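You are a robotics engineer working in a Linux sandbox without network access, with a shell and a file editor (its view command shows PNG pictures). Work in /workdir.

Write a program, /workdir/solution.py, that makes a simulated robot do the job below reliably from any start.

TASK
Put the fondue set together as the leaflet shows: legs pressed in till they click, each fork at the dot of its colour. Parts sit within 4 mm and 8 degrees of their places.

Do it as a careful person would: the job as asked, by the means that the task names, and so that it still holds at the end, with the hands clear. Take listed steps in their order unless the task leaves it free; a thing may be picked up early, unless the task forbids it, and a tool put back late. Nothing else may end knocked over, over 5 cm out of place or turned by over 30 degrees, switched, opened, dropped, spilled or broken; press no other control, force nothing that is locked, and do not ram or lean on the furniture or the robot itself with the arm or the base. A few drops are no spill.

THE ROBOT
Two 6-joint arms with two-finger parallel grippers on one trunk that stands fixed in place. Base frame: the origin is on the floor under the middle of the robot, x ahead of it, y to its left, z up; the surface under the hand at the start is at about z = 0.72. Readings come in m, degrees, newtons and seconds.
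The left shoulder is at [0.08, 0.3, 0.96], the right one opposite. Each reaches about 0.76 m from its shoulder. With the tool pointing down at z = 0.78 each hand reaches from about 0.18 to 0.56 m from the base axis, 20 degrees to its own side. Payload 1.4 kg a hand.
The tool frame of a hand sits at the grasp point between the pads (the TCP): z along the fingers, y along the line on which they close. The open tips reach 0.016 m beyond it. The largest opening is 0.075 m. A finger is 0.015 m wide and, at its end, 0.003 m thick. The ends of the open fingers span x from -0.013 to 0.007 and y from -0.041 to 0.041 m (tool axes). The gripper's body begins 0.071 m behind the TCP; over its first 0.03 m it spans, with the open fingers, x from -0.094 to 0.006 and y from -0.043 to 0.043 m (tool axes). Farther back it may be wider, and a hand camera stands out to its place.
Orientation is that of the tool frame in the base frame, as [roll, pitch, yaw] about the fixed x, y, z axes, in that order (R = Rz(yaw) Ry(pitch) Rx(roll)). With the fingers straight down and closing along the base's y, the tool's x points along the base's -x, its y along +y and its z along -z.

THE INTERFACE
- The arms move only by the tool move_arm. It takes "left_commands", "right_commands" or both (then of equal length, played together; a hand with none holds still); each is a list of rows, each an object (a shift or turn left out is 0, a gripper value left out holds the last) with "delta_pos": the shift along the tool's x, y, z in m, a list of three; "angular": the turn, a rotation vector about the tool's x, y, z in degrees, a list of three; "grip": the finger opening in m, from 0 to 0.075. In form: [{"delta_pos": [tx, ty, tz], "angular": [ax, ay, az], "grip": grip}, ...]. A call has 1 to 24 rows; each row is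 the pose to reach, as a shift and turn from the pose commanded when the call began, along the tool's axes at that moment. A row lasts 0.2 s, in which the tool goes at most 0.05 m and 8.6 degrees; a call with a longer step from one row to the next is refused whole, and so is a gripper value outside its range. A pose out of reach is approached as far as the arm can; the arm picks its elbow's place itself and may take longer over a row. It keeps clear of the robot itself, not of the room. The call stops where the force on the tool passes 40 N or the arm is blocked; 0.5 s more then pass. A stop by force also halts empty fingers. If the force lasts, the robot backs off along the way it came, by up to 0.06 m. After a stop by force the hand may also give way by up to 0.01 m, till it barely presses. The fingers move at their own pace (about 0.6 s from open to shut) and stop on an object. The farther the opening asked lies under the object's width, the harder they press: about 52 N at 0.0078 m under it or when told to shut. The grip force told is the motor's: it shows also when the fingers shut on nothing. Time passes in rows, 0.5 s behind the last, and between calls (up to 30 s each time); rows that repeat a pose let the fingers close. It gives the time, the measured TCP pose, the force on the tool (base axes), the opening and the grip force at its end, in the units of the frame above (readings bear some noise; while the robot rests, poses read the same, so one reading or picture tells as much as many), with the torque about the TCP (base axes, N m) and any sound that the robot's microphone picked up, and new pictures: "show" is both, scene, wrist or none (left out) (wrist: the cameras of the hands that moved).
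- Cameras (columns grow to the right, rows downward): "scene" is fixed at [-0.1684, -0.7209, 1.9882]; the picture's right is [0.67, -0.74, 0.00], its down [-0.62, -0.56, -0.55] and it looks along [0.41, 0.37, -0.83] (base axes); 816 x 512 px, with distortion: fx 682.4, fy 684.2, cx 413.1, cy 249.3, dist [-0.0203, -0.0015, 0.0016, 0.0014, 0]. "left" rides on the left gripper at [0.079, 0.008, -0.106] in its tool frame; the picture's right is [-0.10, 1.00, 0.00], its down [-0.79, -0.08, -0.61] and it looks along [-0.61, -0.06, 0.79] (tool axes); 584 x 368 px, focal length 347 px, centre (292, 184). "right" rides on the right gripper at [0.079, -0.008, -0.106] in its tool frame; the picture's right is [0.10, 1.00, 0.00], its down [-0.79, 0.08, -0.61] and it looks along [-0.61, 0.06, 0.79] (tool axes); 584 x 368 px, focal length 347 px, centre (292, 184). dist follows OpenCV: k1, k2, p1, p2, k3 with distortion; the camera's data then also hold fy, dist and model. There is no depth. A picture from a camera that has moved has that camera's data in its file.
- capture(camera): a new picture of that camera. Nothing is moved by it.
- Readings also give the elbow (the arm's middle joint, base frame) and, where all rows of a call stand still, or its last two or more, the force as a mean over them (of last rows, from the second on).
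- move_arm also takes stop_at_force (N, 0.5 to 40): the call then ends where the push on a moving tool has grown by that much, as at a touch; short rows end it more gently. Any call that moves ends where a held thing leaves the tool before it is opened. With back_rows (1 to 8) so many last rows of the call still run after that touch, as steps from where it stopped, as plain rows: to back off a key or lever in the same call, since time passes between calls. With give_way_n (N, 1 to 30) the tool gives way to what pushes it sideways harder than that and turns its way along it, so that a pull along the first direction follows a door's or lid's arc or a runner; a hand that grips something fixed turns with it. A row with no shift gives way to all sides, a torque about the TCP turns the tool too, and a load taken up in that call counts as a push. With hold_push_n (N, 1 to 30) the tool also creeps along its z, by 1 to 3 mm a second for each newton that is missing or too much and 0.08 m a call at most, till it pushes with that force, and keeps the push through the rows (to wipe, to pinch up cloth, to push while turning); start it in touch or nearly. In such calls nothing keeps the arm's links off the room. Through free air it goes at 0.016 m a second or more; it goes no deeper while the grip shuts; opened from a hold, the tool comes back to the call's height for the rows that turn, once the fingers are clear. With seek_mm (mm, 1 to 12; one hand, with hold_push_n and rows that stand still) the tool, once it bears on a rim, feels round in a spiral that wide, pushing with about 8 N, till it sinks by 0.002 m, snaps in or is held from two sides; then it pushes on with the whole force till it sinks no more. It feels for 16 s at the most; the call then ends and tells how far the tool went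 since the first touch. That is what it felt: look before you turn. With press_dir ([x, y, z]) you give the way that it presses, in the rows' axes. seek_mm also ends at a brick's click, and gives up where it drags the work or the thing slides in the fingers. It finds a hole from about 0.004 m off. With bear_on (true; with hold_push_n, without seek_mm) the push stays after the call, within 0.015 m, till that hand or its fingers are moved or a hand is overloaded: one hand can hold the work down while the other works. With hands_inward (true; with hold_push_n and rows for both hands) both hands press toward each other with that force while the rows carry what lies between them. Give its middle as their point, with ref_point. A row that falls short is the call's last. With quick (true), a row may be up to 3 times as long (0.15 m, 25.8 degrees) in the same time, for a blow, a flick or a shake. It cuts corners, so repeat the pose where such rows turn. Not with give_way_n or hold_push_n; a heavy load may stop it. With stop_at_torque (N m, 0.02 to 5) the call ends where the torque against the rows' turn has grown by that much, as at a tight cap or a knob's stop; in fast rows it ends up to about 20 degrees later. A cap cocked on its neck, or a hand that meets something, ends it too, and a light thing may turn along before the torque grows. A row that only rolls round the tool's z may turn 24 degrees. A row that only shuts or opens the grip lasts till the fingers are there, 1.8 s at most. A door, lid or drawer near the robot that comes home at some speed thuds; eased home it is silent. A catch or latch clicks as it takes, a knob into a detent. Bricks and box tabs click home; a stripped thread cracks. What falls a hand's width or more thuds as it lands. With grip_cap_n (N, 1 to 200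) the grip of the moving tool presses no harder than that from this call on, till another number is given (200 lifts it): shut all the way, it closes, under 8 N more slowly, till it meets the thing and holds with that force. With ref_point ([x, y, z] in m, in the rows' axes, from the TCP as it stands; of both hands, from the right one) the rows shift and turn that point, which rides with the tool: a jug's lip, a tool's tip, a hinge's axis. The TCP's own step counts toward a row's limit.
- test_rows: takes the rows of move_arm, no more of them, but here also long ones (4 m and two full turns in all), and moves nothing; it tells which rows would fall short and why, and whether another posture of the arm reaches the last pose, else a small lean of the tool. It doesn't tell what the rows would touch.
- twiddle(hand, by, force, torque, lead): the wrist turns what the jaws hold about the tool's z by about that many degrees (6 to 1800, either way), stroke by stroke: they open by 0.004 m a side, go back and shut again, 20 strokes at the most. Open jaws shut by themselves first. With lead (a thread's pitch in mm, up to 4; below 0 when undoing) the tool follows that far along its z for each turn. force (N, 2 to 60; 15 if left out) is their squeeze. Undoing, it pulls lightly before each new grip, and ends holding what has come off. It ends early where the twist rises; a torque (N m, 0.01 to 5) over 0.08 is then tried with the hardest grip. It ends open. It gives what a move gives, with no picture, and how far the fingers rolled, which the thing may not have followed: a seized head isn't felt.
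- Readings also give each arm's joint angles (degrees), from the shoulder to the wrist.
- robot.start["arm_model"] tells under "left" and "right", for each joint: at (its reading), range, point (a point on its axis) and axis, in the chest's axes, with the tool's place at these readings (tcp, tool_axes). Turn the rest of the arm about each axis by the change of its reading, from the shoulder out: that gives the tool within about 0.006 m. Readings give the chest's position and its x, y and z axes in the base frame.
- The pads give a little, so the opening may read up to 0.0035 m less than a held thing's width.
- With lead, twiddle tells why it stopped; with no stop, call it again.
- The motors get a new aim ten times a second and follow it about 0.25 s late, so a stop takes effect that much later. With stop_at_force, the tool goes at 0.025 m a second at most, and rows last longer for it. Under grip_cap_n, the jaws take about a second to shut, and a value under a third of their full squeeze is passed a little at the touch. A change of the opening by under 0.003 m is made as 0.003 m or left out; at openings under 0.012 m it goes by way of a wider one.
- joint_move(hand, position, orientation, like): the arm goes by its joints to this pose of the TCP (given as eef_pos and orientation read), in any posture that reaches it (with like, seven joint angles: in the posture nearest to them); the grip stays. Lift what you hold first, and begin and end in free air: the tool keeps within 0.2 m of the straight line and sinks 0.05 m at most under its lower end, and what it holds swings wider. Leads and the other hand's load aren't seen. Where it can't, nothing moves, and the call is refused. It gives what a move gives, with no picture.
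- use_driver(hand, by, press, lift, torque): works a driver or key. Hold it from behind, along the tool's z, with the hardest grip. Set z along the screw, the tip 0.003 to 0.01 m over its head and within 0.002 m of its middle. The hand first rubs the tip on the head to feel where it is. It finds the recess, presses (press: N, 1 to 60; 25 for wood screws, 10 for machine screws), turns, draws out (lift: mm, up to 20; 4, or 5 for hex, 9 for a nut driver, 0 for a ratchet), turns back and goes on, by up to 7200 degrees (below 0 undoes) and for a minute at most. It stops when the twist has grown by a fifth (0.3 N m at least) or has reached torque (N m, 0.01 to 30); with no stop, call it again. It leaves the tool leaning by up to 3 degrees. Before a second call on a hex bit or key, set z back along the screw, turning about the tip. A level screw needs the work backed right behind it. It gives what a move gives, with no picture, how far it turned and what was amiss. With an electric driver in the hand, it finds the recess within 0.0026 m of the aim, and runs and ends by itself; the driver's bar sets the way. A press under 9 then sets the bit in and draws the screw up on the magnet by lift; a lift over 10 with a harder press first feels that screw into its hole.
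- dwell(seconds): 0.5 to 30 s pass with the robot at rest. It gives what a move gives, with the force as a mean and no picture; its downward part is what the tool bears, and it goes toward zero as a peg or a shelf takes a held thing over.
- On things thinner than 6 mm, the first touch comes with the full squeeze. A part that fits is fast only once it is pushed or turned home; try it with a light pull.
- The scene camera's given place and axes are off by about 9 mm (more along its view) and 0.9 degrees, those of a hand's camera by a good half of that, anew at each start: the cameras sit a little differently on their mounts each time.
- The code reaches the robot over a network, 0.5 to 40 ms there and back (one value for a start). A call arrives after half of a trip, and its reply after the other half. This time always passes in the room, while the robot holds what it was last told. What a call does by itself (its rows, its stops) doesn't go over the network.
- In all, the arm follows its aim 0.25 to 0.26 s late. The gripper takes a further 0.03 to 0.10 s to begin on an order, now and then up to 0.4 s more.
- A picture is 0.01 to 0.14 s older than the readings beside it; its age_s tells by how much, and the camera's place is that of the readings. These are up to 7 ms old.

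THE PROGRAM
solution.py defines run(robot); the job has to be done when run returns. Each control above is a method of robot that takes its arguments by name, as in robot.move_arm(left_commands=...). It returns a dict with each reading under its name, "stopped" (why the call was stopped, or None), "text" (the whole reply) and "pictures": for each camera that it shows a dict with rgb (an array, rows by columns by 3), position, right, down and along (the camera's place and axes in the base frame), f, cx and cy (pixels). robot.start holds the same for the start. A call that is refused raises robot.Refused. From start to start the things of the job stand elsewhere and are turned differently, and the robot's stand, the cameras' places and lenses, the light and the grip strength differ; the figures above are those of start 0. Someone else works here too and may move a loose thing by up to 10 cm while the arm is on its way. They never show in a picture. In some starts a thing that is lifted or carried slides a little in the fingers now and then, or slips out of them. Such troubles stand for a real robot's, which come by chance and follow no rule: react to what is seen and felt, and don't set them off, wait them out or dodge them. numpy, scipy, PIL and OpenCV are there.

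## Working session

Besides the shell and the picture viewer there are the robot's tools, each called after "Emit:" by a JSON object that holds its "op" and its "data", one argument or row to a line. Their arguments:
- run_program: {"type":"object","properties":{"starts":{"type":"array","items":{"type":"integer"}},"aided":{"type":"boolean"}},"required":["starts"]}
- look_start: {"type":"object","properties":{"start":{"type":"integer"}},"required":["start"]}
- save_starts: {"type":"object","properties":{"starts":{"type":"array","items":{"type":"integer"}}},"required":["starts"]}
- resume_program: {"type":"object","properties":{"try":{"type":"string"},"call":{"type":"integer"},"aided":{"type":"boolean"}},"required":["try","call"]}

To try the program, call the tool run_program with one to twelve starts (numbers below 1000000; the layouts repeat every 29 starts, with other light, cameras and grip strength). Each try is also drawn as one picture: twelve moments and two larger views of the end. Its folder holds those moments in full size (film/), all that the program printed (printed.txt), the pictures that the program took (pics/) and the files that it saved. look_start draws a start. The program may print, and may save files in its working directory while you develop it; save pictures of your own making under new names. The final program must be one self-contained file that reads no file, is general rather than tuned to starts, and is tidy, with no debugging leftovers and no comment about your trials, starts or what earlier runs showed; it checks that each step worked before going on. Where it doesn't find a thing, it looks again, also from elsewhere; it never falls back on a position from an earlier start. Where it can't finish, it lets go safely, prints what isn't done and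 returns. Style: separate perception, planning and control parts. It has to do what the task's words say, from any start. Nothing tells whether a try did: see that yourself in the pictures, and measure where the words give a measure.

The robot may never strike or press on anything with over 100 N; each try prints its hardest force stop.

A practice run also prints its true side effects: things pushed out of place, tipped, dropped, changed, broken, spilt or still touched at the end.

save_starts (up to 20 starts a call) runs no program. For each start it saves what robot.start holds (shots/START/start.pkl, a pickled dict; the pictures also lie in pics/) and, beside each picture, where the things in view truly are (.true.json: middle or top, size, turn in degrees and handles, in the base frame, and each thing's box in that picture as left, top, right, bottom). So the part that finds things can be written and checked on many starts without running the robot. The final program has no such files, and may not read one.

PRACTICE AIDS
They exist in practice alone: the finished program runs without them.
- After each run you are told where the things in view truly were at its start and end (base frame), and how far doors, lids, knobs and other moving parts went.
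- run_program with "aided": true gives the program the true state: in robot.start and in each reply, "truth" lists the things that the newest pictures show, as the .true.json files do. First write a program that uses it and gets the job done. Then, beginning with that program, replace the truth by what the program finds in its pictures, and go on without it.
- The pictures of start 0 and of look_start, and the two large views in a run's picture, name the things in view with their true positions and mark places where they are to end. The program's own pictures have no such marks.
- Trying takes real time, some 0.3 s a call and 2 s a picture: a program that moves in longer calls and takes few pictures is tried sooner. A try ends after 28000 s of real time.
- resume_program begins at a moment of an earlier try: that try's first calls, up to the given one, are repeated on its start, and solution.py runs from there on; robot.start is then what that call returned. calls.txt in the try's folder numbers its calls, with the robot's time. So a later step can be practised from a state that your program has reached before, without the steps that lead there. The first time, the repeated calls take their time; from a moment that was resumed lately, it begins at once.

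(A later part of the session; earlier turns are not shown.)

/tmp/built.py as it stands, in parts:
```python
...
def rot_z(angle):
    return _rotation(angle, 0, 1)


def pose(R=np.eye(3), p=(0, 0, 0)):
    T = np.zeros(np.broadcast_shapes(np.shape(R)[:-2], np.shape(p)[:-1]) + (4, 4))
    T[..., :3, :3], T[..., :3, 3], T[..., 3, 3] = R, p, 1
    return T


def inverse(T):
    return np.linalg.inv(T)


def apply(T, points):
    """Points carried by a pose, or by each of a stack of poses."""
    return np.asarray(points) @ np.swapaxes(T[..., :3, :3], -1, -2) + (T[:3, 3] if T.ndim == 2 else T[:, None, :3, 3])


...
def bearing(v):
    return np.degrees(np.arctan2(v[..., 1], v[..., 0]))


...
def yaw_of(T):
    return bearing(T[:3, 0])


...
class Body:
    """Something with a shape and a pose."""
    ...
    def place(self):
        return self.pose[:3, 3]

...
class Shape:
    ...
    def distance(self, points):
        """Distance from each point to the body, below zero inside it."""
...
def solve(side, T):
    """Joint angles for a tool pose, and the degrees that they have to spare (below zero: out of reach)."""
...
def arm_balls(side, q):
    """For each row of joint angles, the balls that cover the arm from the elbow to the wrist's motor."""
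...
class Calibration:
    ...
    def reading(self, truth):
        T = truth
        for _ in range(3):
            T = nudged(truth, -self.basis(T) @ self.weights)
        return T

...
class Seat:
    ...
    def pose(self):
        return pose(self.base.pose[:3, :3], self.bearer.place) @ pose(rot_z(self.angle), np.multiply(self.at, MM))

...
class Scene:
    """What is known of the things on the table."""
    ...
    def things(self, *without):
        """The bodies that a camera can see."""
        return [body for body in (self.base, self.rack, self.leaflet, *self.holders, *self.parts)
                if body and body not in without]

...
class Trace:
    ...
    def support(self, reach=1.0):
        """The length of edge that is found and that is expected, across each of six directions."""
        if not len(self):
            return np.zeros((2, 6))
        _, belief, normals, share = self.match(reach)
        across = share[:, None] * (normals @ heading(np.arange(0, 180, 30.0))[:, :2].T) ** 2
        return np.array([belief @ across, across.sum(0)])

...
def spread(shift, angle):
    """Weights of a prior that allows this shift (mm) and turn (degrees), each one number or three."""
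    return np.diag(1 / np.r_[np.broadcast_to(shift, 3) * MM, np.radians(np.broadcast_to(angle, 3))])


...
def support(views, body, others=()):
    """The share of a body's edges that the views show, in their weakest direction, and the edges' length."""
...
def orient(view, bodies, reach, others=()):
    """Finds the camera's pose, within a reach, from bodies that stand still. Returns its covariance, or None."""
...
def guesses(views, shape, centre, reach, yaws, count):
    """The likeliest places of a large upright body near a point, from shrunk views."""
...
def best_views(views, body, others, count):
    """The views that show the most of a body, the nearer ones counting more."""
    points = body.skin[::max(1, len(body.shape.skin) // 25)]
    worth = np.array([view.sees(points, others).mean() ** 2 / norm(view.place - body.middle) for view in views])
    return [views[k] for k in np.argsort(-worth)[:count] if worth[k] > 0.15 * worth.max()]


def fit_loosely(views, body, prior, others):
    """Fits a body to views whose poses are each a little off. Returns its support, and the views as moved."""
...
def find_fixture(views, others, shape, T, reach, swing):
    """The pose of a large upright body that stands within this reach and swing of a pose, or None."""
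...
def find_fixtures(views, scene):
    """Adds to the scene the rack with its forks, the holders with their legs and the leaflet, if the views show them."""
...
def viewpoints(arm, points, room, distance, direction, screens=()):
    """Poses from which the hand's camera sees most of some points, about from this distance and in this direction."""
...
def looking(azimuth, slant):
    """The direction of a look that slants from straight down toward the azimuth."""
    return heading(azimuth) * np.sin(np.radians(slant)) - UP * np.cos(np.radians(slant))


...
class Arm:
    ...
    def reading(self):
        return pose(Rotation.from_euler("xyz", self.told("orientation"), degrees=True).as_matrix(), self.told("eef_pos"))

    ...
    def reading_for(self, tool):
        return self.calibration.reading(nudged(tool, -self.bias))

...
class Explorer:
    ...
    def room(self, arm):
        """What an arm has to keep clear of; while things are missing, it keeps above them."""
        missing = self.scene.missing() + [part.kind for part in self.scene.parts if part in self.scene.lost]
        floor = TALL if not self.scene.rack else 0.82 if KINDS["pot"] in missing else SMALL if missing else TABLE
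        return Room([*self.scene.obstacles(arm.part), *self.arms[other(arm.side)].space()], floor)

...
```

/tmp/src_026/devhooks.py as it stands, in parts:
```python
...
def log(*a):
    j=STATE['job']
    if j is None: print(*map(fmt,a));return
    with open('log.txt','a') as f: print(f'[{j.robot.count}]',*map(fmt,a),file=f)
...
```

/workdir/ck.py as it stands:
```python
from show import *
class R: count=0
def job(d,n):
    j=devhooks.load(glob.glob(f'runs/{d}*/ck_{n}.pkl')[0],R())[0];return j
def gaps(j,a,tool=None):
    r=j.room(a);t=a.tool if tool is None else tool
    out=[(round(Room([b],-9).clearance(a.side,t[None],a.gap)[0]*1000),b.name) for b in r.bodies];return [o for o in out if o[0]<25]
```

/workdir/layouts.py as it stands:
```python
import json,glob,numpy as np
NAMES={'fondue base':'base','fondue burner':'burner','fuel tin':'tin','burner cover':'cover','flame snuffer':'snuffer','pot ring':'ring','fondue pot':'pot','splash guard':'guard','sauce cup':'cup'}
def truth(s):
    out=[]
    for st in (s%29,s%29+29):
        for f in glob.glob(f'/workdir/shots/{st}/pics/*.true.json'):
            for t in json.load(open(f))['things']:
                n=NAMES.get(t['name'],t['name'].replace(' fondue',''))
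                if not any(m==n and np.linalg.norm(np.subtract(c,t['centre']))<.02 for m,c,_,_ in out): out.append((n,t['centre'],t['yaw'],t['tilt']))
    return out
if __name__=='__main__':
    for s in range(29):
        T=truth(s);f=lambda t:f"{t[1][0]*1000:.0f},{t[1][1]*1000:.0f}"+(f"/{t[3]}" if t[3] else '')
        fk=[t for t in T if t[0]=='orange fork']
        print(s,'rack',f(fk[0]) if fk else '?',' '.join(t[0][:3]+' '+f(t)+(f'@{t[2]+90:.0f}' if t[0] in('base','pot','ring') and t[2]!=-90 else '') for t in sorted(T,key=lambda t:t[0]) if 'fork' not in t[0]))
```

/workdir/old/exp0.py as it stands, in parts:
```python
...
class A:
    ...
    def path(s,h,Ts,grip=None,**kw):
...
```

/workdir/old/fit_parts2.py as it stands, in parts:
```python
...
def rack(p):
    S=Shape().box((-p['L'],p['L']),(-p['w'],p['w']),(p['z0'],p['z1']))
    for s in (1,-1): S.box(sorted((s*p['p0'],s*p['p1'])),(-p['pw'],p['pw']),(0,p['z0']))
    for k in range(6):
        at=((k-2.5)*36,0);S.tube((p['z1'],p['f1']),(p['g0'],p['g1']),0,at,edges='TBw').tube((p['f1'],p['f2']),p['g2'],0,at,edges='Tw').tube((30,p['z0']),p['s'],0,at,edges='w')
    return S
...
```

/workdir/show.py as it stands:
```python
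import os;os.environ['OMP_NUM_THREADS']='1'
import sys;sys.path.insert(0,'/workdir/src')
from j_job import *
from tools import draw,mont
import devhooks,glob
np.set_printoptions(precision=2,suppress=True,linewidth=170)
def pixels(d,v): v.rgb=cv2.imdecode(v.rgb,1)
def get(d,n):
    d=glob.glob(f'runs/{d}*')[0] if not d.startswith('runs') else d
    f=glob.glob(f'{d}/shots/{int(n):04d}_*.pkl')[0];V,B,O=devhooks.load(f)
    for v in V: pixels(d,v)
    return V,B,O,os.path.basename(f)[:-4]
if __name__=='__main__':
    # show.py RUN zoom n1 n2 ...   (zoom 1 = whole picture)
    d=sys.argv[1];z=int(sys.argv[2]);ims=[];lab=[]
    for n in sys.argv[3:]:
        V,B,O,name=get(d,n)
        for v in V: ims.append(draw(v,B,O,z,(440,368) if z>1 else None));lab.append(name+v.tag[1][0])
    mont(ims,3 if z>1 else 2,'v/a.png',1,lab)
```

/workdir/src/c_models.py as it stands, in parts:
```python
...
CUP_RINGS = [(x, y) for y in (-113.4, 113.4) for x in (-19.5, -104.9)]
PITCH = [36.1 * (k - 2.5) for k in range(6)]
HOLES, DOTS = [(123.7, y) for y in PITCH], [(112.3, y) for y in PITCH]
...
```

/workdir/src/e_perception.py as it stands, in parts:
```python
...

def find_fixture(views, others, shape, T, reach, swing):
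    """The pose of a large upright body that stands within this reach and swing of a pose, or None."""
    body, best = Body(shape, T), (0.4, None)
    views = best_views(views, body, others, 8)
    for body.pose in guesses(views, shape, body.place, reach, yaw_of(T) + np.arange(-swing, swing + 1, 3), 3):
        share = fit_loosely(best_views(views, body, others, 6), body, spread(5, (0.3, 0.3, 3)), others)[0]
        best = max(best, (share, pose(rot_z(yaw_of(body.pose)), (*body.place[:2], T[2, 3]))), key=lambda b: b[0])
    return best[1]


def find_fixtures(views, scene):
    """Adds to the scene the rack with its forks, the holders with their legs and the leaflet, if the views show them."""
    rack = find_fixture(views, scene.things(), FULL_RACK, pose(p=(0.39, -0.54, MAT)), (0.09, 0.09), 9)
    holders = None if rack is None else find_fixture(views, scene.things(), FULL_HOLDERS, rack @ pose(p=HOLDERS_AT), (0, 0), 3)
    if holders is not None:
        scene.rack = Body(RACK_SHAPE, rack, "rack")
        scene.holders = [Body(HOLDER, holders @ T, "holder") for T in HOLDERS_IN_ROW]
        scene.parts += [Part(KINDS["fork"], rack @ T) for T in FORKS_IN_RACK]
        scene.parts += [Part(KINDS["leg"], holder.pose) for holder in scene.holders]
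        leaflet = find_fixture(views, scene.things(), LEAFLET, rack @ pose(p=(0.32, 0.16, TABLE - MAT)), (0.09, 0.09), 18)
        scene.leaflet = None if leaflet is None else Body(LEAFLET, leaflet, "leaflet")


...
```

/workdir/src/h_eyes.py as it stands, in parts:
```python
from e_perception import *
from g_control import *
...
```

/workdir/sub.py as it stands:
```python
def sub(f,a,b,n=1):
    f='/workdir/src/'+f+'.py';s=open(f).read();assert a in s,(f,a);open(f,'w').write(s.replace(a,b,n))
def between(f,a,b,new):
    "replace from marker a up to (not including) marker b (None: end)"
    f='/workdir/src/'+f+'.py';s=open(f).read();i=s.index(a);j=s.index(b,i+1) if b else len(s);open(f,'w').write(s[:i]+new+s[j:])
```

View /workdir/v/a.png

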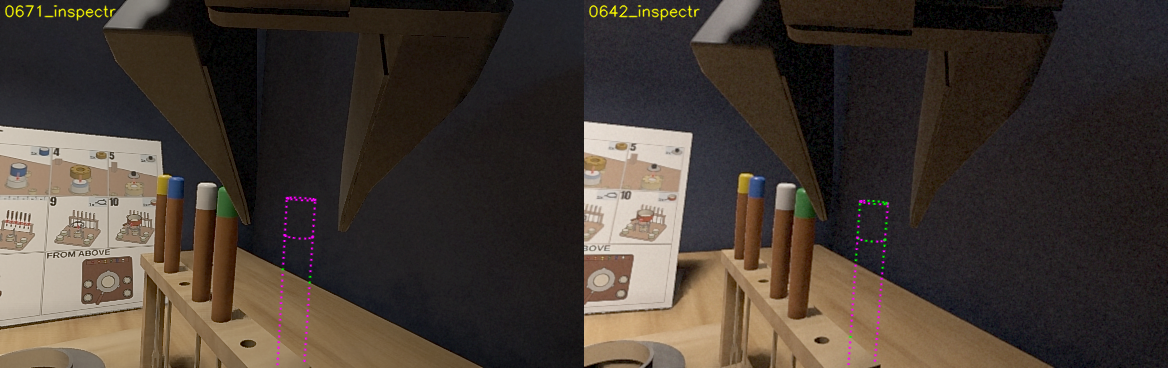

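```bash
cd /workdir && cat > t10.py <<'E'
from show import *
for d in sys.argv[1:]:
    f=glob.glob(f'runs/{d}*/shots/*_survey.pkl')[0];n=os.path.basename(f)[:4]
    V,B,O,_=get(d,n);base=[b for b in B if b.name=='base'];rack=[b for b in B if b.name=='rack'][0]
    print(d,len(V),rack.place/MM,yaw_of(rack.pose),[ (b.place/MM).round() for b in B if b.name=='holder'][1])
    body=Body(FULL_RACK,pose(p=(.39,-.54,MAT)));vs=best_views(V,body,base,8);print([v.tag[0] for v in vs])
    for body.pose in guesses(vs,FULL_RACK,body.place,(.09,.09),np.arange(-9,10,3),5):
        g=body.place/MM;bv=best_views(vs,body,base,6);s=fit_loosely(bv,body,spread(5,(.3,.3,3)),base)[0];print('  ',g,body.place/MM,round(yaw_of(body.pose),1),round(s,2),[v.tag[0] for v in bv])
    for k in (-1,0,1,2):
        body.pose=rack.pose@pose(p=(k*.0361,0,0));bv=best_views(V,body,base,6);s=fit_loosely(bv,body,spread(5,(.3,.3,3)),base)[0];print('  k',k,body.place/MM,round(s,2),[v.tag[0] for v in bv])
E
python3 t10.py 030_start140 030_start144 026_start111 030_start135
```

```text
030_start140 24 [ 414.95 -493.8   729.  ] 0.9378292072126556 [630. 311. 729.]
[49, 47, 24]
   [ 410. -490.  729.] [ 414.95 -493.8   724.66] 0.9 0.5 [47, 49, 24]
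   [ 445. -500.  729.] [ 445.67 -496.81  726.53] -5.2 0.43 [47, 24, 49]
   [ 450. -485.  729.] [ 448.09 -487.01  728.84] 4.2 0.5 [47, 24, 49]
   [ 380. -500.  729.] [ 380.65 -497.34  725.46] -2.8 0.35 [49, 47, 24]
   [ 340. -490.  729.] [ 341.79 -493.4   724.95] 0.3 0.41 [49, 47, 24]
  k -1 [ 378.67 -495.14  726.15] 0.45 [47, 49, 24, 28, 21]
  k 0 [ 414.96 -494.88  725.71] 0.54 [47, 24, 49, 21, 18]
  k 1 [ 448.62 -493.17  727.87] 0.72 [47, 24, 49, 21, 45, 18]
  k 2 [ 486.39 -493.65  726.38] 0.58 [47, 45, 18, 21, 24]
030_start144 24 [ 411.75 -492.11  729.  ] 0.8360070475649677 [633. 312. 729.]
[47, 45, 22]
   [ 445. -500.  729.] [ 445.55 -499.    725.68] -5.8 0.4 [45, 47, 22]
   [ 410. -490.  729.] [ 411.75 -492.11  726.6 ] 0.8 0.47 [45, 47, 22]
   [ 445. -475.  729.] [ 444.65 -477.44  730.18] 7.5 0.38 [45, 47, 22]
   [ 335. -485.  729.] [ 337.39 -487.95  726.77] -1.4 0.42 [47, 45, 22]
   [ 410. -495.  729.] [ 411.24 -495.06  725.85] -7.7 0.37 [45, 47, 22]
  k -1 [ 375.53 -492.64  726.96] 0.46 [47, 0, 45, 22, 18, 26]
  k 0 [ 412.35 -492.83  726.18] 0.52 [45, 0, 47, 22, 18]
  k 1 [ 445.84 -491.7   728.66] 0.65 [45, 0, 47, 18, 43, 22]
  k 2 [ 484.35 -492.48  726.46] 0.54 [45, 0, 43, 18, 20]
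026_start111 24 [ 447.55 -491.91  729.  ] 0.3860696806457402 [631. 311. 729.]
[47, 45, 22, 26]
   [ 445. -490.  729.] [ 447.55 -491.91  727.35] 0.4 0.66 [45, 47, 22]
   [ 410. -490.  729.] [ 414.42 -493.94  725.26] 0.8 0.49 [45, 47, 22]
   [ 340. -490.  729.] [ 341.16 -492.27  726.5 ] -0.1 0.37 [47, 45, 22, 26]
   [ 380. -500.  729.] [ 379.29 -496.08  732.69] 2.6 0.34 [47, 45, 22, 26]
   [ 345. -535.  729.] [ 344.62 -532.67  729.27] -5.1 0.23 [47, 45, 22]
  k -1 [ 414.43 -495.09  726.26] 0.53 [45, 47, 22, 0, 43, 18]
  k 0 [ 448.87 -493.18  727.28] 0.66 [45, 0, 47, 22, 43]
  k 1 [ 487.05 -493.75  727.09] 0.49 [45, 0, 43, 18, 20, 47]
  k 2 [ 522.91 -493.45  727.13] 0.44 [45, 43, 0, 18, 20, 28]
030_start135 24 [ 434.11 -529.98  729.  ] 0.025681239001359334 [625. 269. 729.]
[48, 46, 0, 21, 23]
   [ 435. -530.  729.] [ 434.11 -529.98  728.71] 0.0 0.66 [46, 21, 0, 48]
   [ 400. -530.  729.] [ 401.03 -532.17  726.04] 0.3 0.51 [46, 0, 48, 21, 23]
   [ 325. -530.  729.] [ 327.6  -531.66  725.12] -0.1 0.41 [48, 46]
   [ 430. -500.  729.] [ 431.91 -504.09  725.11] 9.8 0.29 [46, 0, 21, 48]
   [ 425. -500.  729.] [ 423.66 -501.71  730.82] -3.6 0.35 [46, 0, 21, 48, 23]
  k -1 [ 400.33 -532.31  726.42] 0.52 [0, 48, 46, 21, 23, 18]
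  k 0 [ 434.04 -531.22  728.48] 0.66 [46, 21, 0, 48, 44, 27]
  k 1 [ 473.24 -532.61  726.44] 0.53 [46, 21, 0, 44, 27, 48]
  k 2 [ 508.91 -532.7   726.09] 0.47 [46, 21, 44, 27, 0, 18]
```

```bash
cd /workdir && ./rw 030_start144 676 686 right | cut -c1-260; grep -E "^68[2-4] " runs/030_start144/raw.txt | cut -c1-700; cat rw
```

```text
677 {}[(r,9)]None [0.407,-0.4396,0.9364] [2.5,-0.6,0.9] 0.0339
679 {}[(r,6)]None [0.304,-0.4581,0.9682] [2.3,0.2,1.7] 0.0339
680 {}[(r,4)]None [0.2627,-0.4999,0.9516] [-0.7,1.0,-0.6] 0.0339
682 {}[(r,7)]None [0.284,-0.5319,0.99] [-2.6,1.7,-0.7] 0.0339
683 {}[(r,7)]stoppedinrow5(righthand):thearmwasblocked(forearmon [0.2935,-0.547,0.9553] [0.9,-0.8,0.6] 0.0339
684 {}[(r,6)]None [0.2838,-0.5308,0.9899] [-0.6,0.2,-0.7] 0.0339
685 econds:0.5}[]None [0.2838,-0.5308,0.9901] [1.7,-2.2,0.4] 0.0339
686 {}[(r,19)]None [0.3922,-0.0705,0.9778] [0.3,-0.1,0.9] 0.0339
682 move_arm {} [('r', 7)] None | t: 1052.5 ; left_eef_pos: [0.3272, 0.443, 1.0289] ; left_force: [0.1, -0.4, 0.2] ; left_finger_gap: 0.0669 ; left_grip_force: 0.1 ; right_eef_pos: [0.284, -0.5319, 0.99] ; right_force: [-2.6, 1.7, -0.7] ; right_finger_gap: 0.0339 ; right_grip_force: 0.0
683 move_arm {} [('r', 7)] stopped in row 5 (right hand): the arm was blocked (forearm on something outside); the commanded pose is now the measured one | t: 1054.0 ; left_eef_pos: [0.3272, 0.443, 1.029] ; left_force: [-0.5, 0.3, -0.7] ; left_finger_gap: 0.0669 ; left_grip_force: 0.0 ; right_eef_pos: [0.2935, -0.547, 0.9553] ; right_force: [0.9, -0.8, 0.6] ; right_finger_gap: 0.0339 ; right_grip_force: 0.1 ; the right forearm leant on something, up to 14 N ; stops so far: 1 ; stopped in row 5 (right hand): the arm was blocked (forearm on something outside); the commanded pose is now the measured one
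684 move_arm {} [('r', 6)] None | t: 1055.7 ; left_eef_pos: [0.3271, 0.4431, 1.029] ; left_force: [-0.7, 0.8, -0.9] ; left_finger_gap: 0.0669 ; left_grip_force: 0.1 ; right_eef_pos: [0.2838, -0.5308, 0.9899] ; right_force: [-0.6, 0.2, -0.7] ; right_finger_gap: 0.0339 ; right_grip_force: 0.0 ; the right forearm leant on something, up to 7 N ; stops so far: 1
#!/bin/bash
# rw RUN from to side: condensed raw readings
f=$(ls -d /workdir/runs/$1*|head -1)/raw.txt
python3 - "$f" $2 $3 ${4:-right} <<'P'
import sys,re
f,a,b,s=sys.argv[1],int(sys.argv[2]),int(sys.argv[3]),sys.argv[4]
for l in open(f):
    n=int(l.split()[0])
    if a<=n<=b:
        g=lambda k:(re.search(s+'_'+k+r': (\[.*?\]|\S+)',l) or [0,''])[1].replace(' ','')
        h=l.split('|')[0];x=re.findall(r'heard[^;]*|out of reach[^;]*',l)
        print(n,re.sub(r", 'press_dir': \[.*?\]",'',h[len(str(n))+10:]).replace("'",'').replace(' ','')[:60],g('eef_pos'),g('force'),g('finger_gap'),*[y[:60] for y in x])
P
```

View /workdir/runs/030_start144/film.png

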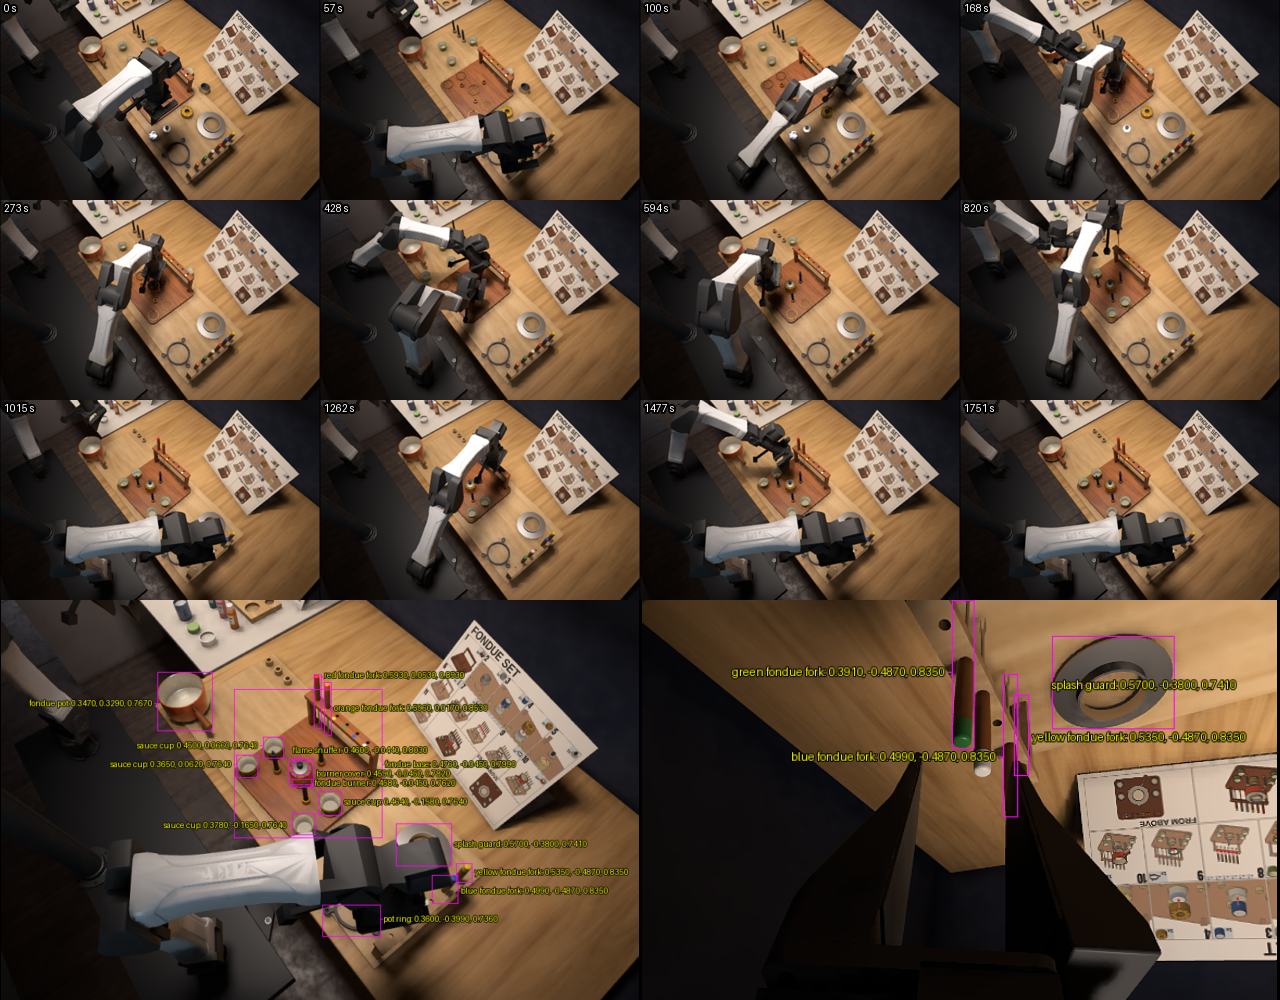

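```bash
cd /workdir && sed -n '683p' runs/030_start144/calls.txt | cut -c1-400; cat > t11.py <<'E'
from ck import *
j=job('030_start144',685);a=j.arms['right'];sc=j.scene
print(a.joints,a.reading[:3,3],sc.rack.place)
T=a.reading
for dz in (0,):
  q=a.joints
  for p in ([0.2838,-0.5308,0.9899],):
    b=arm_balls('right',q[None])[0];print((b*1000).round())
    print((apply(inverse(sc.rack.pose),b[:,:3])*1000).round())
    print(RIGHT_SIDE.distance(apply(inverse(sc.rack.pose),b[:,:3]))*1000-38)
E
python3 t11.py; ls runs/030_start144/film runs/030_start144 | head -50; ls runs/030_start144/pics | tail -3
```

```text
683 1054.0 s move_arm
[-47.92  21.48  76.86  82.36  87.14   4.09] [ 0.28 -0.53  0.99] [ 0.41 -0.49  0.73]
[[ 138. -387. 1206.   38.]
 [ 166. -418. 1210.   38.]
 [ 194. -449. 1214.   38.]
 [ 222. -480. 1218.   38.]
 [ 250. -511. 1222.   38.]
 [ 278. -542. 1226.   38.]
 [ 307. -573. 1229.   38.]
 [ 306. -573. 1193.   38.]
 [ 339. -609. 1155.   38.]
 [ 356. -628. 1155.   38.]]
[[-272.  109.  477.]
 [-244.   78.  481.]
 [-217.   47.  485.]
 [-189.   15.  489.]
 [-162.  -16.  493.]
 [-134.  -48.  497.]
 [-106.  -79.  500.]
 [-107.  -79.  464.]
 [ -74. -116.  426.]
 [ -58. -135.  426.]]
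[ 48.4   31.95  38.32  62.81  90.4  118.   145.59 145.29 155.78 136.99]
runs/030_start144:
calls.txt
ck_118.pkl
ck_152.pkl
ck_184.pkl
ck_201.pkl
ck_233.pkl
ck_251.pkl
ck_292.pkl
ck_333.pkl
ck_369.pkl
ck_407.pkl
ck_439.pkl
ck_477.pkl
ck_48.pkl
ck_509.pkl
ck_577.pkl
ck_636.pkl
ck_643.pkl
ck_685.pkl
ck_733.pkl
ck_781.pkl
ck_81.pkl
ck_829.pkl
ck_877.pkl
ck_926.pkl
film
film.png
log.txt
pics
printed.txt
raw.txt
shots
solution.py
src

runs/030_start144/film:
00_0s.png
01_57s.png
02_100s.png
03_168s.png
04_273s.png
05_428s.png
06_594s.png
07_820s.png
08_1015s.png
09_1262s.png
10_1477s.png
11_1751s.png
997_right.png
999_right.json
999_right.png
```

```bash
cd /workdir && cat > t11.py <<'E'
from ck import *
j=job('030_start144',685);a=j.arms['right'];sc=j.scene
sc.lost=[p for p in sc.lost if p is not sc.base]
for side,x,y,swing,slant,d in SWEEPS[0][5:]+SWEEPS[1][:4]:
    t=np.array([x,sc.base.place[1]+y,MAT]);vp=viewpoints(a,t[None],j.room(a),d,looking(bearing(t-SHOULDER[side])+swing,slant),sc.things())
    if vp: r=a.reading_for(vp[0]);print((x,y),r[:3,3]*1000,solve('right',r)[0])
E
python3 t11.py; ./lg 030_start144 'finding|search' | head -20; ls runs/030_start144/shots | grep search | head -5; for n in 683 731 779; do grep -E "^$n " runs/030_start144/raw.txt | grep -o "right_eef_pos[^;]*"; done
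```

```text
(0.68, -0.02) [544.01 -98.75 917.35] [21.97 47.36 52.85 55.71 89.03  3.63]
(0.66, -0.24) [ 519.39 -276.77  916.46] [ 2.31 30.13 81.51 44.43 89.23  3.19]
(0.5, -0.44) [ 404.94 -438.88  935.87] [-22.53  19.12  91.43  55.66  89.32   2.54]
(0.33, -0.48) [ 264.13 -500.81  949.87] [-41.87   8.81 101.41  65.97  89.5  -19.74]
(0.3, -0.53) [ 301.65 -568.84  899.95] [-53.44  34.99  78.52  71.67  85.24  27.56]
(0.45, -0.53) [ 405.69 -562.31  894.89] [-35.63  45.03  60.78  70.29  89.41 -18.1 ]
(0.21, -0.3) [ 215.73 -340.7   851.32] [-28.29  -2.9  140.27  48.12  84.47  30.26]
(0.21, -0.05) [ 178.1  -119.93  896.7 ] [ 57.89  -3.67 126.84  52.85  87.97 -13.55]
[649]   finding 0.00 [322.1,-505.2,856.5] 0.92
[649]   finding 0.00 [322.1,-505.2,856.5] 0.92
[649]   finding 0.00 [597.7,-19.2,869.0] 0.00
[649]   finding 0.00 None None
[661]   finding 0.00 [322.5,-505.5,856.3] 0.82
[661]   finding 0.00 [322.5,-505.5,856.3] 0.82
[661]   finding 0.00 [597.7,-19.2,869.0] 0.00
[661]   finding 0.00 None None
[681]   finding 0.00 [322.5,-505.5,856.3] 0.82
[681]   finding 0.00 [322.5,-505.5,856.3] 0.82
[681]   finding 0.00 [610.0,-23.4,872.6] 0.49
[681]   finding 0.00 None None
[697]   finding 0.00 [322.2,-505.7,856.5] 0.23
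[697]   finding 0.00 [322.2,-505.7,856.5] 0.23
[697]   finding 0.00 [599.1,-20.1,869.0] 0.00
[697]   finding 0.00 None None
[709]   finding 0.00 [322.7,-505.8,856.5] 0.31
[709]   finding 0.00 [322.7,-505.8,856.5] 0.31
[709]   finding 0.00 [599.1,-20.1,869.0] 0.00
[709]   finding 0.00 None None
0649_search.pkl
0661_search.pkl
0681_search.pkl
0697_search.pkl
0709_search.pkl
right_eef_pos: [0.2935, -0.547, 0.9553] 
right_eef_pos: [0.294, -0.5479, 0.9541] 
right_eef_pos: [0.293, -0.5467, 0.9566] 
```

```bash
cd /workdir && cat > /tmp/e1.py <<'E'
from sub import *
between('e_perception','def find_fixture(','def find_fixtures(','''def find_fixture(views, others, shape, T, reach, swing, pitch=None):
    """The pose of a large upright body that stands within this reach and swing of a pose, or None.

    A row of like things also fits fairly well when it is off by their pitch, so those poses are tried as well.
    """
    def tried(start):
        body = Body(shape, start)
        share = fit_loosely(best_views(views, body, others, 6), body, spread(5, (0.3, 0.3, 3)), others)[0]
        return share, pose(rot_z(yaw_of(body.pose)), (*body.place[:2], T[2, 3]))

    yaws = yaw_of(T) + np.arange(-swing, swing + 1, 3)
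    found = [tried(guess) for guess in guesses(best_views(views, Body(shape, T), others, 8), shape, T[:3, 3], reach, yaws, 3)]
    if pitch is not None:
        found += [tried(start @ pose(p=np.multiply(pitch, k))) for (_, start), k in product(found, (-2, -1, 1, 2))]
    log('fixture', [(round(s, 2), int(B[0, 3] / MM), int(B[1, 3] / MM)) for s, B in sorted(found, key=lambda f: -f[0])[:6]])  # dev
    return max([(0.4, None), *found], key=lambda f: f[0])[1]


''')
sub('e_perception','''    rack = find_fixture(views, scene.things(), FULL_RACK, pose(p=(0.39, -0.54, MAT)), (0.09, 0.09), 9)
    holders = None if rack is None else find_fixture(views, scene.things(), FULL_HOLDERS, rack @ pose(p=HOLDERS_AT), (0, 0), 3)
''','''    others, expected = scene.things(), pose(p=scene.base.place + RACK_FROM_BASE)
    rack = find_fixture(views, others, FULL_RACK, expected, (0.09, 0.09), 9, (SLOT * MM, 0, 0))
    holders = None if rack is None else find_fixture(views, others, FULL_HOLDERS, rack @ pose(p=HOLDERS_AT), (0, 0), 3)
''')
sub('e_perception',"leaflet = find_fixture(views, scene.things(), LEAFLET","leaflet = find_fixture(views, scene.things(), LEAFLET")
sub('c_models','PITCH = [36.1 * (k - 2.5) for k in range(6)]','SLOT = 36.1                               # mm from fork to fork\nPITCH = [SLOT * (k - 2.5) for k in range(6)]')
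E
python3 /tmp/e1.py; python3 layouts.py | cut -c1-200 | awk '{print $1,$3,$5}' | tr '\n' ';'; cat > t10.py <<'E'
from show import *
from layouts import truth
import time
for f in sys.argv[1:]:
    d=f.split('/')[1];n=os.path.basename(f)[:4]
    try: V,B,O,_=get(d,n)
    except Exception as e: print(d,e);continue
    sc=Scene();sc.base=[b for b in B if b.name=='base'][0];t=time.time()
    import e_perception;L=[];e_perception.log=lambda *a:L.append(a[1])
    find_fixtures(V,sc);o=[x for x in truth(int(d.split('start')[1])) if x[0]=='orange fork'][0][1]
    alt=[x for x in L[0] if abs(x[1]-L[0][0][1])>20]
    print(d,'err',((sc.rack.place[:2]-(o[0]+.09,o[1]))/MM).round() if sc.rack else None,L[0][0][0],'vs',alt[:1],'holders',L[1][:2],'leaf',L[2][:1] if len(L)>2 else None,round(time.time()-t),flush=True)
E
F=$(ls runs/0{22,23,24,26,30}_*/shots/*_survey.pkl); (python3 t10.py $(echo "$F" | sed -n '1~2p') > /tmp/a.txt 2>&1 & python3 t10.py $(echo "$F" | sed -n '2~2p') > /tmp/b.txt 2>&1; wait); cat /tmp/a.txt /tmp/b.txt | cut -c1-200
```

```text
0 255,-537 385,-110;1 255,-587 385,-160;2 304,-535 430,-106@1;3 305,-537 435,-110;4 301,-536 426,-108@1;5 305,-537 435,-110;6 260,-464 385,-35@1;7 255,-537 385,-110;8 289,-541 424,-115@-1;9 256,-547 387,-120;10 305,-537 435,-110;11 255,-587 385,-160;12 255,-537 385,-110;13 255,-487 385,-60;14 305,-537 435,-110;15 255,-487 385,-60;16 305,-587 435,-160;17 305,-537 435,-110;18 292,-547 431,-123@-1;19 343,-527 475,-100;20 305,-537 435,-110;21 303,-520 430,-92;22 257,-499 378,-70@1;23 355,-537 449,-95@-84;24 355,-487 485,-60;25 305,-537 435,-110;26 304,-535 434,-108;27 255,-487 385,-60;28 355,-487 485,-60;022_start38 err [ 0. -5.] 0.67 vs [(0.48, 384, -552)] holders [(0.79, 536, 252)] leaf [(0.94, 675, -351)] 10
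022_start54 err [ 3. -4.] 0.64 vs [(0.51, 437, -542)] holders [(0.74, 580, 262)] leaf [(0.91, 649, -423)] 11
023_start53 err [ 3. -6.] 0.66 vs [(0.54, 488, -493)] holders [(0.83, 629, 310)] leaf [(0.87, 759, -356)] 11
023_start75 err [-2. -5.] 0.64 vs [(0.53, 432, -543)] holders [(0.8, 581, 260)] leaf [(0.92, 700, -402)] 14
024_start77 err [ 0. -4.] 0.66 vs [(0.56, 398, -532)] holders [(0.74, 624, 270)] leaf [(0.93, 729, -387)] 19
024_start82 err [ 4. -6.] 0.64 vs [(0.51, 486, -492)] holders [(0.78, 629, 312)] leaf [(0.92, 757, -357)] 13
026_start106 err [ 1. -4.] 0.67 vs [(0.54, 399, -532)] holders [(0.76, 625, 270)] leaf [(0.94, 730, -387)] 14
026_start111 err [ 4. -6.] 0.67 vs [(0.53, 414, -495)] holders [(0.77, 630, 310)] leaf [(0.94, 757, -357)] 10
026_start88 err [ 5. -4.] 0.6 vs [(0.51, 314, -591)] holders [(0.8, 533, 211)] leaf [(0.94, 678, -349)] 15
030_start118 err [ 4. -3.] 0.64 vs [(0.55, 435, -538)] holders [(0.77, 572, 267)] leaf [(0.94, 744, -316)] 16
030_start140 err [ 3. -6.] 0.72 vs [(0.58, 486, -493)] holders [(0.81, 629, 311)] leaf [(0.93, 757, -357)] 11
022_start46 err [-1. -4.] 0.65 vs [(0.51, 359, -543)] holders [(0.78, 582, 261)] leaf [(0.93, 700, -402)] 13
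023_start52 err [ 2. -4.] 0.62 vs [(0.51, 485, -543)] holders [(0.58, 632, 260)] leaf [(0.92, 801, -289)] 14
023_start58 err [ 2. -5.] 0.55 vs [(0.49, 385, -543)] holders [(0.79, 530, 262)] leaf [(0.96, 686, -373)] 7
024_start59 err [ 4. -4.] 0.51 vs [(0.45, 313, -590)] holders [(0.74, 532, 212)] leaf [(0.91, 676, -349)] 17
024_start81 err [ 1. -4.] 0.69 vs [(0.58, 412, -543)] holders [(0.66, 631, 260)] leaf [(0.94, 803, -291)] 17
024_start86 err [ 0. -4.] 0.67 vs [(0.53, 483, -493)] holders [(0.83, 632, 312)] leaf [(0.92, 799, -250)] 13
026_start110 err [ 1. -4.] 0.73 vs [(0.59, 412, -543)] holders [(0.69, 631, 260)] leaf [(0.96, 803, -291)] 16
026_start115 err [ 1. -4.] 0.6 vs [(0.47, 485, -493)] holders [(0.77, 632, 311)] leaf [(0.93, 800, -248)] 17
030_start117 err [ 3. -5.] 0.65 vs [(0.54, 313, -592)] holders [(0.8, 532, 212)] leaf [(0.94, 678, -350)] 14
030_start135 err [ 1. -4.] 0.67 vs [(0.53, 473, -532)] holders [(0.73, 624, 268)] leaf [(0.92, 727, -387)] 17
030_start144 err [ 1. -5.] 0.65 vs [(0.54, 484, -492)] holders [(0.79, 632, 311)] leaf [(0.93, 797, -249)] 11
```

```bash
cd /workdir && cat > t12.py <<'E'
from show import *
for f in sorted(glob.glob('runs/0[23]*/shots/*_caps.pkl'))[-22:]:
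    d=f.split('/')[1];n=os.path.basename(f)[:4]
    V,B,O,_=get(d,n);out=[]
    for k in (-1,0,1):
        b=Body(FULL_RACK,B[0].pose@pose(p=(k*.0361,0,0)));v=copy(V[0]);orient(v,[b],.008);out.append(round(support([v],b)[0],2))
    print(d,n,out)
E
python3 t12.py; ./lg 030_start117 '====|Trouble|FOUND' 150 | sed -n '1,8p'; ./lg 030_start117 'Trouble' ; ./lg 030_start118 'Trouble|haul|BASE|dragged'
```

```text
020_start17 0621 [0.53, 0.62, 0.55]
022_start38 0475 [0.55, 0.62, 0.54]
022_start46 0447 [0.57, 0.64, 0.58]
022_start54 0508 [0.53, 0.62, 0.54]
023_start58 0561 [0.54, 0.62, 0.53]
023_start75 0483 [0.55, 0.63, 0.57]
024_start81 0517 [0.58, 0.63, 0.55]
024_start81 0521 [0.53, 0.59, 0.5]
024_start86 0642 [0.54, 0.62, 0.52]
026_start110 0505 [0.56, 0.62, 0.58]
026_start111 0534 [0.58, 0.65, 0.58]
030_start117 0474 [0.56, 0.63, 0.57]
030_start118 0505 [0.57, 0.64, 0.58]
030_start135 0582 [0.59, 0.65, 0.56]
030_start140 0541 [0.5, 0.58, 0.66]
030_start144 0514 [0.54, 0.6, 0.68]
[48] ==== burner right 0.49 from [592.0,-230.8,725.1] lean 23.82 grip [-5.3,0.0,26.3] open 71.80
[83] ==== tin right 2.02 from [192.1,-345.5,725.3] lean 25.67 grip [0.2,0.0,41.7] open 62.70
[118] ==== cover right 0.64 from [591.3,-394.0,725.0] lean 20.59 grip [-5.3,0.0,22.3] open 75.00
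[155] ==== snuffer right 2.35 from [368.9,-619.8,728.8] lean 41.54 grip [2.1,0.0,26.2] open 34.60
[161] Trouble the snuffer is not where it was
[172] FOUND snuffer 0.60 [375.7,-640.3,720.3] 1.53
[172] ==== snuffer right 1.62 from [375.7,-640.3,720.3] lean 29.62 grip [-0.3,0.0,27.0] open 34.60
[178] ==== snuffer right 1.62 from [373.0,-640.7,718.7] lean 28.63 grip [-0.3,0.0,27.0] open 34.60
[161] Trouble the snuffer is not where it was
[363] Trouble the right arm stopped on its way: out of reach
[953] Trouble the fork does not go into its place
[966] Trouble the fork is not where it was
[48] ==== haul [-112.0,0.0,0.0] ('right', array([45.37728228, -3.07307251, 36.58562517]), np.float64(40.0))
[61] dragged [4.9,-0.1,-0.0] [-11.7,-6.3,19.0] 20.30
[64] CHECKPOINT haul cpu 37 t 122
[70] BASE moved [-0.3,-5.5,0.0] 6.19 at [323.4,-109.6,729.0] 5.04
[125] ==== haul [98.5,-1.3,0.0] ('left', array([47.62692749,  5.32271772, 36.58562517]), np.float64(40.0))
[140] dragged [-2.6,9.0,5.4] [4.2,-4.1,-11.1] 20.30
[143] CHECKPOINT haul cpu 53 t 242
[151] BASE moved [0.4,-6.1,0.0] 7.19 at [418.4,-106.9,729.0] 12.92
[526] Trouble the fork cannot be put in as it sits in the fingers
[969] Trouble the fork does not go into its place
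[983] Trouble the fork is not where it was
[994] Trouble there is no way to take the fork
[995] ==== haul [-72.0,0.0,0.0] ('left', array([47.62692749,  5.32271772, 73.08562517]), np.float64(40.0))
[1009] dragged [5.6,6.4,0.6] [7.7,-0.6,-6.1] 11.00
[1012] CHECKPOINT haul cpu 262 t 1462
[1020] BASE moved [4.7,-6.6,0.0] 8.91 at [358.8,-108.1,729.0] 24.30
[1024] Trouble the fork is not where it was
[1087] ==== haul [68.4,-14.1,0.0] ('right', array([-55.07670636,  58.13135188,  73.91806592]), np.float64(10.000000000000028))
[1101] dragged [-4.4,0.5,1.4] [-0.9,4.0,-2.7] 11.00
[1104] CHECKPOINT haul cpu 286 t 1611
[1111] BASE moved [-4.4,-6.5,0.0] -6.40 at [415.0,-129.6,729.0] 16.66
```

```bash
cd /workdir && for r in 030_start117 030_start135 030_start118 026_start110 024_start81 024_start86; do echo $r; grep -E "settled|down|PLACED" runs/$r/log.txt | grep -B2 -E "PLACED (ring|pot|guard)" | grep -v "^--" | sed -E 's/ tilt.*//' | tr '\n' ' '; echo; done
```

```text
030_start117
[1276] settled [-0.1,-0.0,13.5] [1280] down [-0.0,0.4,1.7] [1285] PLACED ring 0.68 [0.4,0.1,1.4] [1316] settled [-0.2,-0.2,9.0] [1319] down [0.9,-0.4,-2.2] [1324] PLACED pot 0.65 [-0.5,1.1,-1.2] [1364] settled [1.8,0.1,6.2] [1367] down [1.1,0.1,1.1] [1372] PLACED guard 0.55 [1.3,-0.4,1.0] 
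030_start135
[1009] settled [0.9,0.6,15.6] [1013] down [-0.1,0.2,1.7] [1018] PLACED ring 0.67 [0.5,0.4,1.5] [1099] settled [-1.1,-0.9,8.4] [1105] down [-3.6,-0.9,-0.4] [1110] PLACED pot 0.42 [-3.6,2.2,0.4] [1198] settled [1.2,1.7,3.1] [1201] down [-0.2,0.2,2.2] [1206] PLACED guard 0.34 [-1.2,2.1,1.7] [1208] PLACED guard 0.36 [-1.8,1.0,0.5] 
030_start118
[1269] settled [-0.4,-0.6,13.0] [1273] down [-0.6,-0.6,1.6] [1278] PLACED ring 0.66 [-0.2,-1.2,1.1] [1306] settled [-0.4,0.4,5.7] [1309] down [0.3,1.1,-1.9] [1314] PLACED pot 0.60 [-0.4,1.3,-2.7] [1339] settled [-0.0,0.2,5.8] [1342] down [-1.0,0.8,0.4] [1347] PLACED guard 0.57 [-0.5,0.9,0.3] 
026_start110
[1015] settled [0.3,-0.6,12.8] [1019] down [-1.2,-1.0,2.0] [1024] PLACED ring 0.71 [-1.2,-0.8,2.0] [1052] settled [0.0,-0.0,8.5] [1055] down [0.0,-0.2,-1.7] [1060] PLACED pot 0.60 [-0.9,-0.2,-1.9] [1152] settled [1.7,-0.1,5.4] [1155] down [2.3,-0.2,0.7] [1160] PLACED guard 0.54 [1.7,-0.6,0.6] 
024_start81

024_start86
```

```bash
cd /workdir && awk -F'[][]' '$2>=735 && $2<=1010' runs/030_start117/log.txt | grep -vE "CHECKPOINT|measure|finding|settled" | sed 's/ bias.*//' | cut -c1-120 | head -70
```

```text
[745] hover [-3.0,-1.2,128.8] tilt 0.33 yaw 0.43
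[754] hover [1.0,0.1,117.5] tilt 0.35 yaw -0.00
[759] pecked [4.5,1.3,113.9] tilt 1.07 [-0.2,0.2,8.5]
[764] hover [-0.0,2.2,115.6] tilt 1.02 yaw 0.45
[769] pecked [-1.0,0.3,115.2] tilt 0.17 [-0.5,0.4,6.3]
[774] hover [-1.6,-0.6,115.7] tilt 0.38 yaw -0.19
[779] pecked [-0.6,-1.3,115.4] tilt 0.06 [0.6,0.2,5.4]
[784] hover [-0.9,0.0,116.7] tilt 0.15 yaw -0.02
[788] pecked [-0.0,1.1,114.7] tilt 0.36 [-0.5,-0.8,7.6]
[793] hover [-0.4,0.6,115.6] tilt 0.30 yaw 0.03
[798] pecked [0.8,1.9,114.9] tilt 0.41 [-0.7,-0.2,8.7]
[803] hover [-0.9,1.8,115.6] tilt 0.40 yaw 0.04
[812] hover [0.3,-0.0,115.9] tilt 0.29 yaw 0.37
[817] pecked [5.2,0.9,114.1] tilt 0.78 [-0.3,-0.2,7.2]
[822] hover [-1.1,-1.1,115.3] tilt 1.27 yaw -0.22
[827] pecked [-1.8,-0.8,115.7] tilt 0.07 [0.2,0.8,4.2]
[832] hover [-1.9,-2.2,116.2] tilt 0.33 yaw -0.06
[842] hover [-1.5,0.8,116.9] tilt 0.10 yaw -0.12
[847] pecked [2.4,2.1,114.4] tilt 0.74 [0.3,-0.4,6.6]
[852] hover [-4.0,1.1,115.9] tilt 1.32 yaw 0.11
[862] hover [1.2,-1.5,116.0] tilt 0.34 yaw -0.18
[867] pecked [3.6,-1.4,114.1] tilt 0.80 [-0.9,-0.1,5.0]
[872] hover [-3.6,-2.1,115.8] tilt 1.48 yaw -0.04
[882] hover [1.3,0.8,117.7] tilt 0.27 yaw -0.26
[887] pecked [3.4,1.3,115.3] tilt 0.42 [0.0,-0.2,4.6]
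[892] hover [1.7,-1.4,118.3] tilt 0.62 yaw -0.10
[897] pecked [4.4,0.8,114.9] tilt 1.02 [-0.2,0.2,6.2]
[902] hover [-3.8,-1.2,115.9] tilt 1.55 yaw -0.09
[912] hover [0.3,0.9,117.6] tilt 0.11 yaw -0.26
[917] pecked [1.6,2.3,116.0] tilt 0.44 [0.7,-0.3,2.7]
[922] hover [-3.4,1.7,116.0] tilt 0.79 yaw -0.18
[932] hover [-1.3,-1.5,116.4] tilt 0.33 yaw -0.10
[935] pecked [4.9,-2.3,114.9] tilt 0.89 [-0.1,0.3,5.5]
[940] hover [-5.2,-4.8,116.3] tilt 1.83 yaw -0.37
[946] hover [-1.4,1.9,122.5] tilt 0.51 yaw 0.18
[951] pecked [7.5,4.1,114.8] tilt 1.31 [-0.3,0.4,5.9]
[953] Trouble the fork does not go into its place
[954] set down fork [610.0,-236.0,740.9] 83.00
[966] inspect fork 0.12 moved [7.6,-10.1,1.9] tilt 84.14
[966] Trouble the fork is not where it was
[975] FOUND fork 0.73 [631.6,-234.8,729.0] 91.51
[975] ==== fork right 4.23 from [631.6,-234.8,729.0] lean 15.30 grip [-11.7,0.0,17.8] open 24.60
[979] inspect fork 0.68 moved [1.6,1.0,-0.4] tilt 90.61
[981] inspect fork 0.60 moved [0.0,-0.2,-1.0] tilt 90.29
[984] at grip [-1.2,-0.2,1.1] [-5.8,-2.2,5.9]
[985] gap 12.30 13.60 50.80 [-4.2,-1.5,5.8]
[997] hover [0.3,2.5,126.4] tilt 1.10 yaw -0.12
[1003] hover [0.6,-0.2,116.9] tilt 0.57 yaw 0.50
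[1006] pecked [0.3,1.6,92.5] tilt 0.09 [-0.6,-0.9,2.2]
[1007] sunk [0.9,2.9,75.5] tilt 0.10 [-0.5,-0.7,0.6]
```

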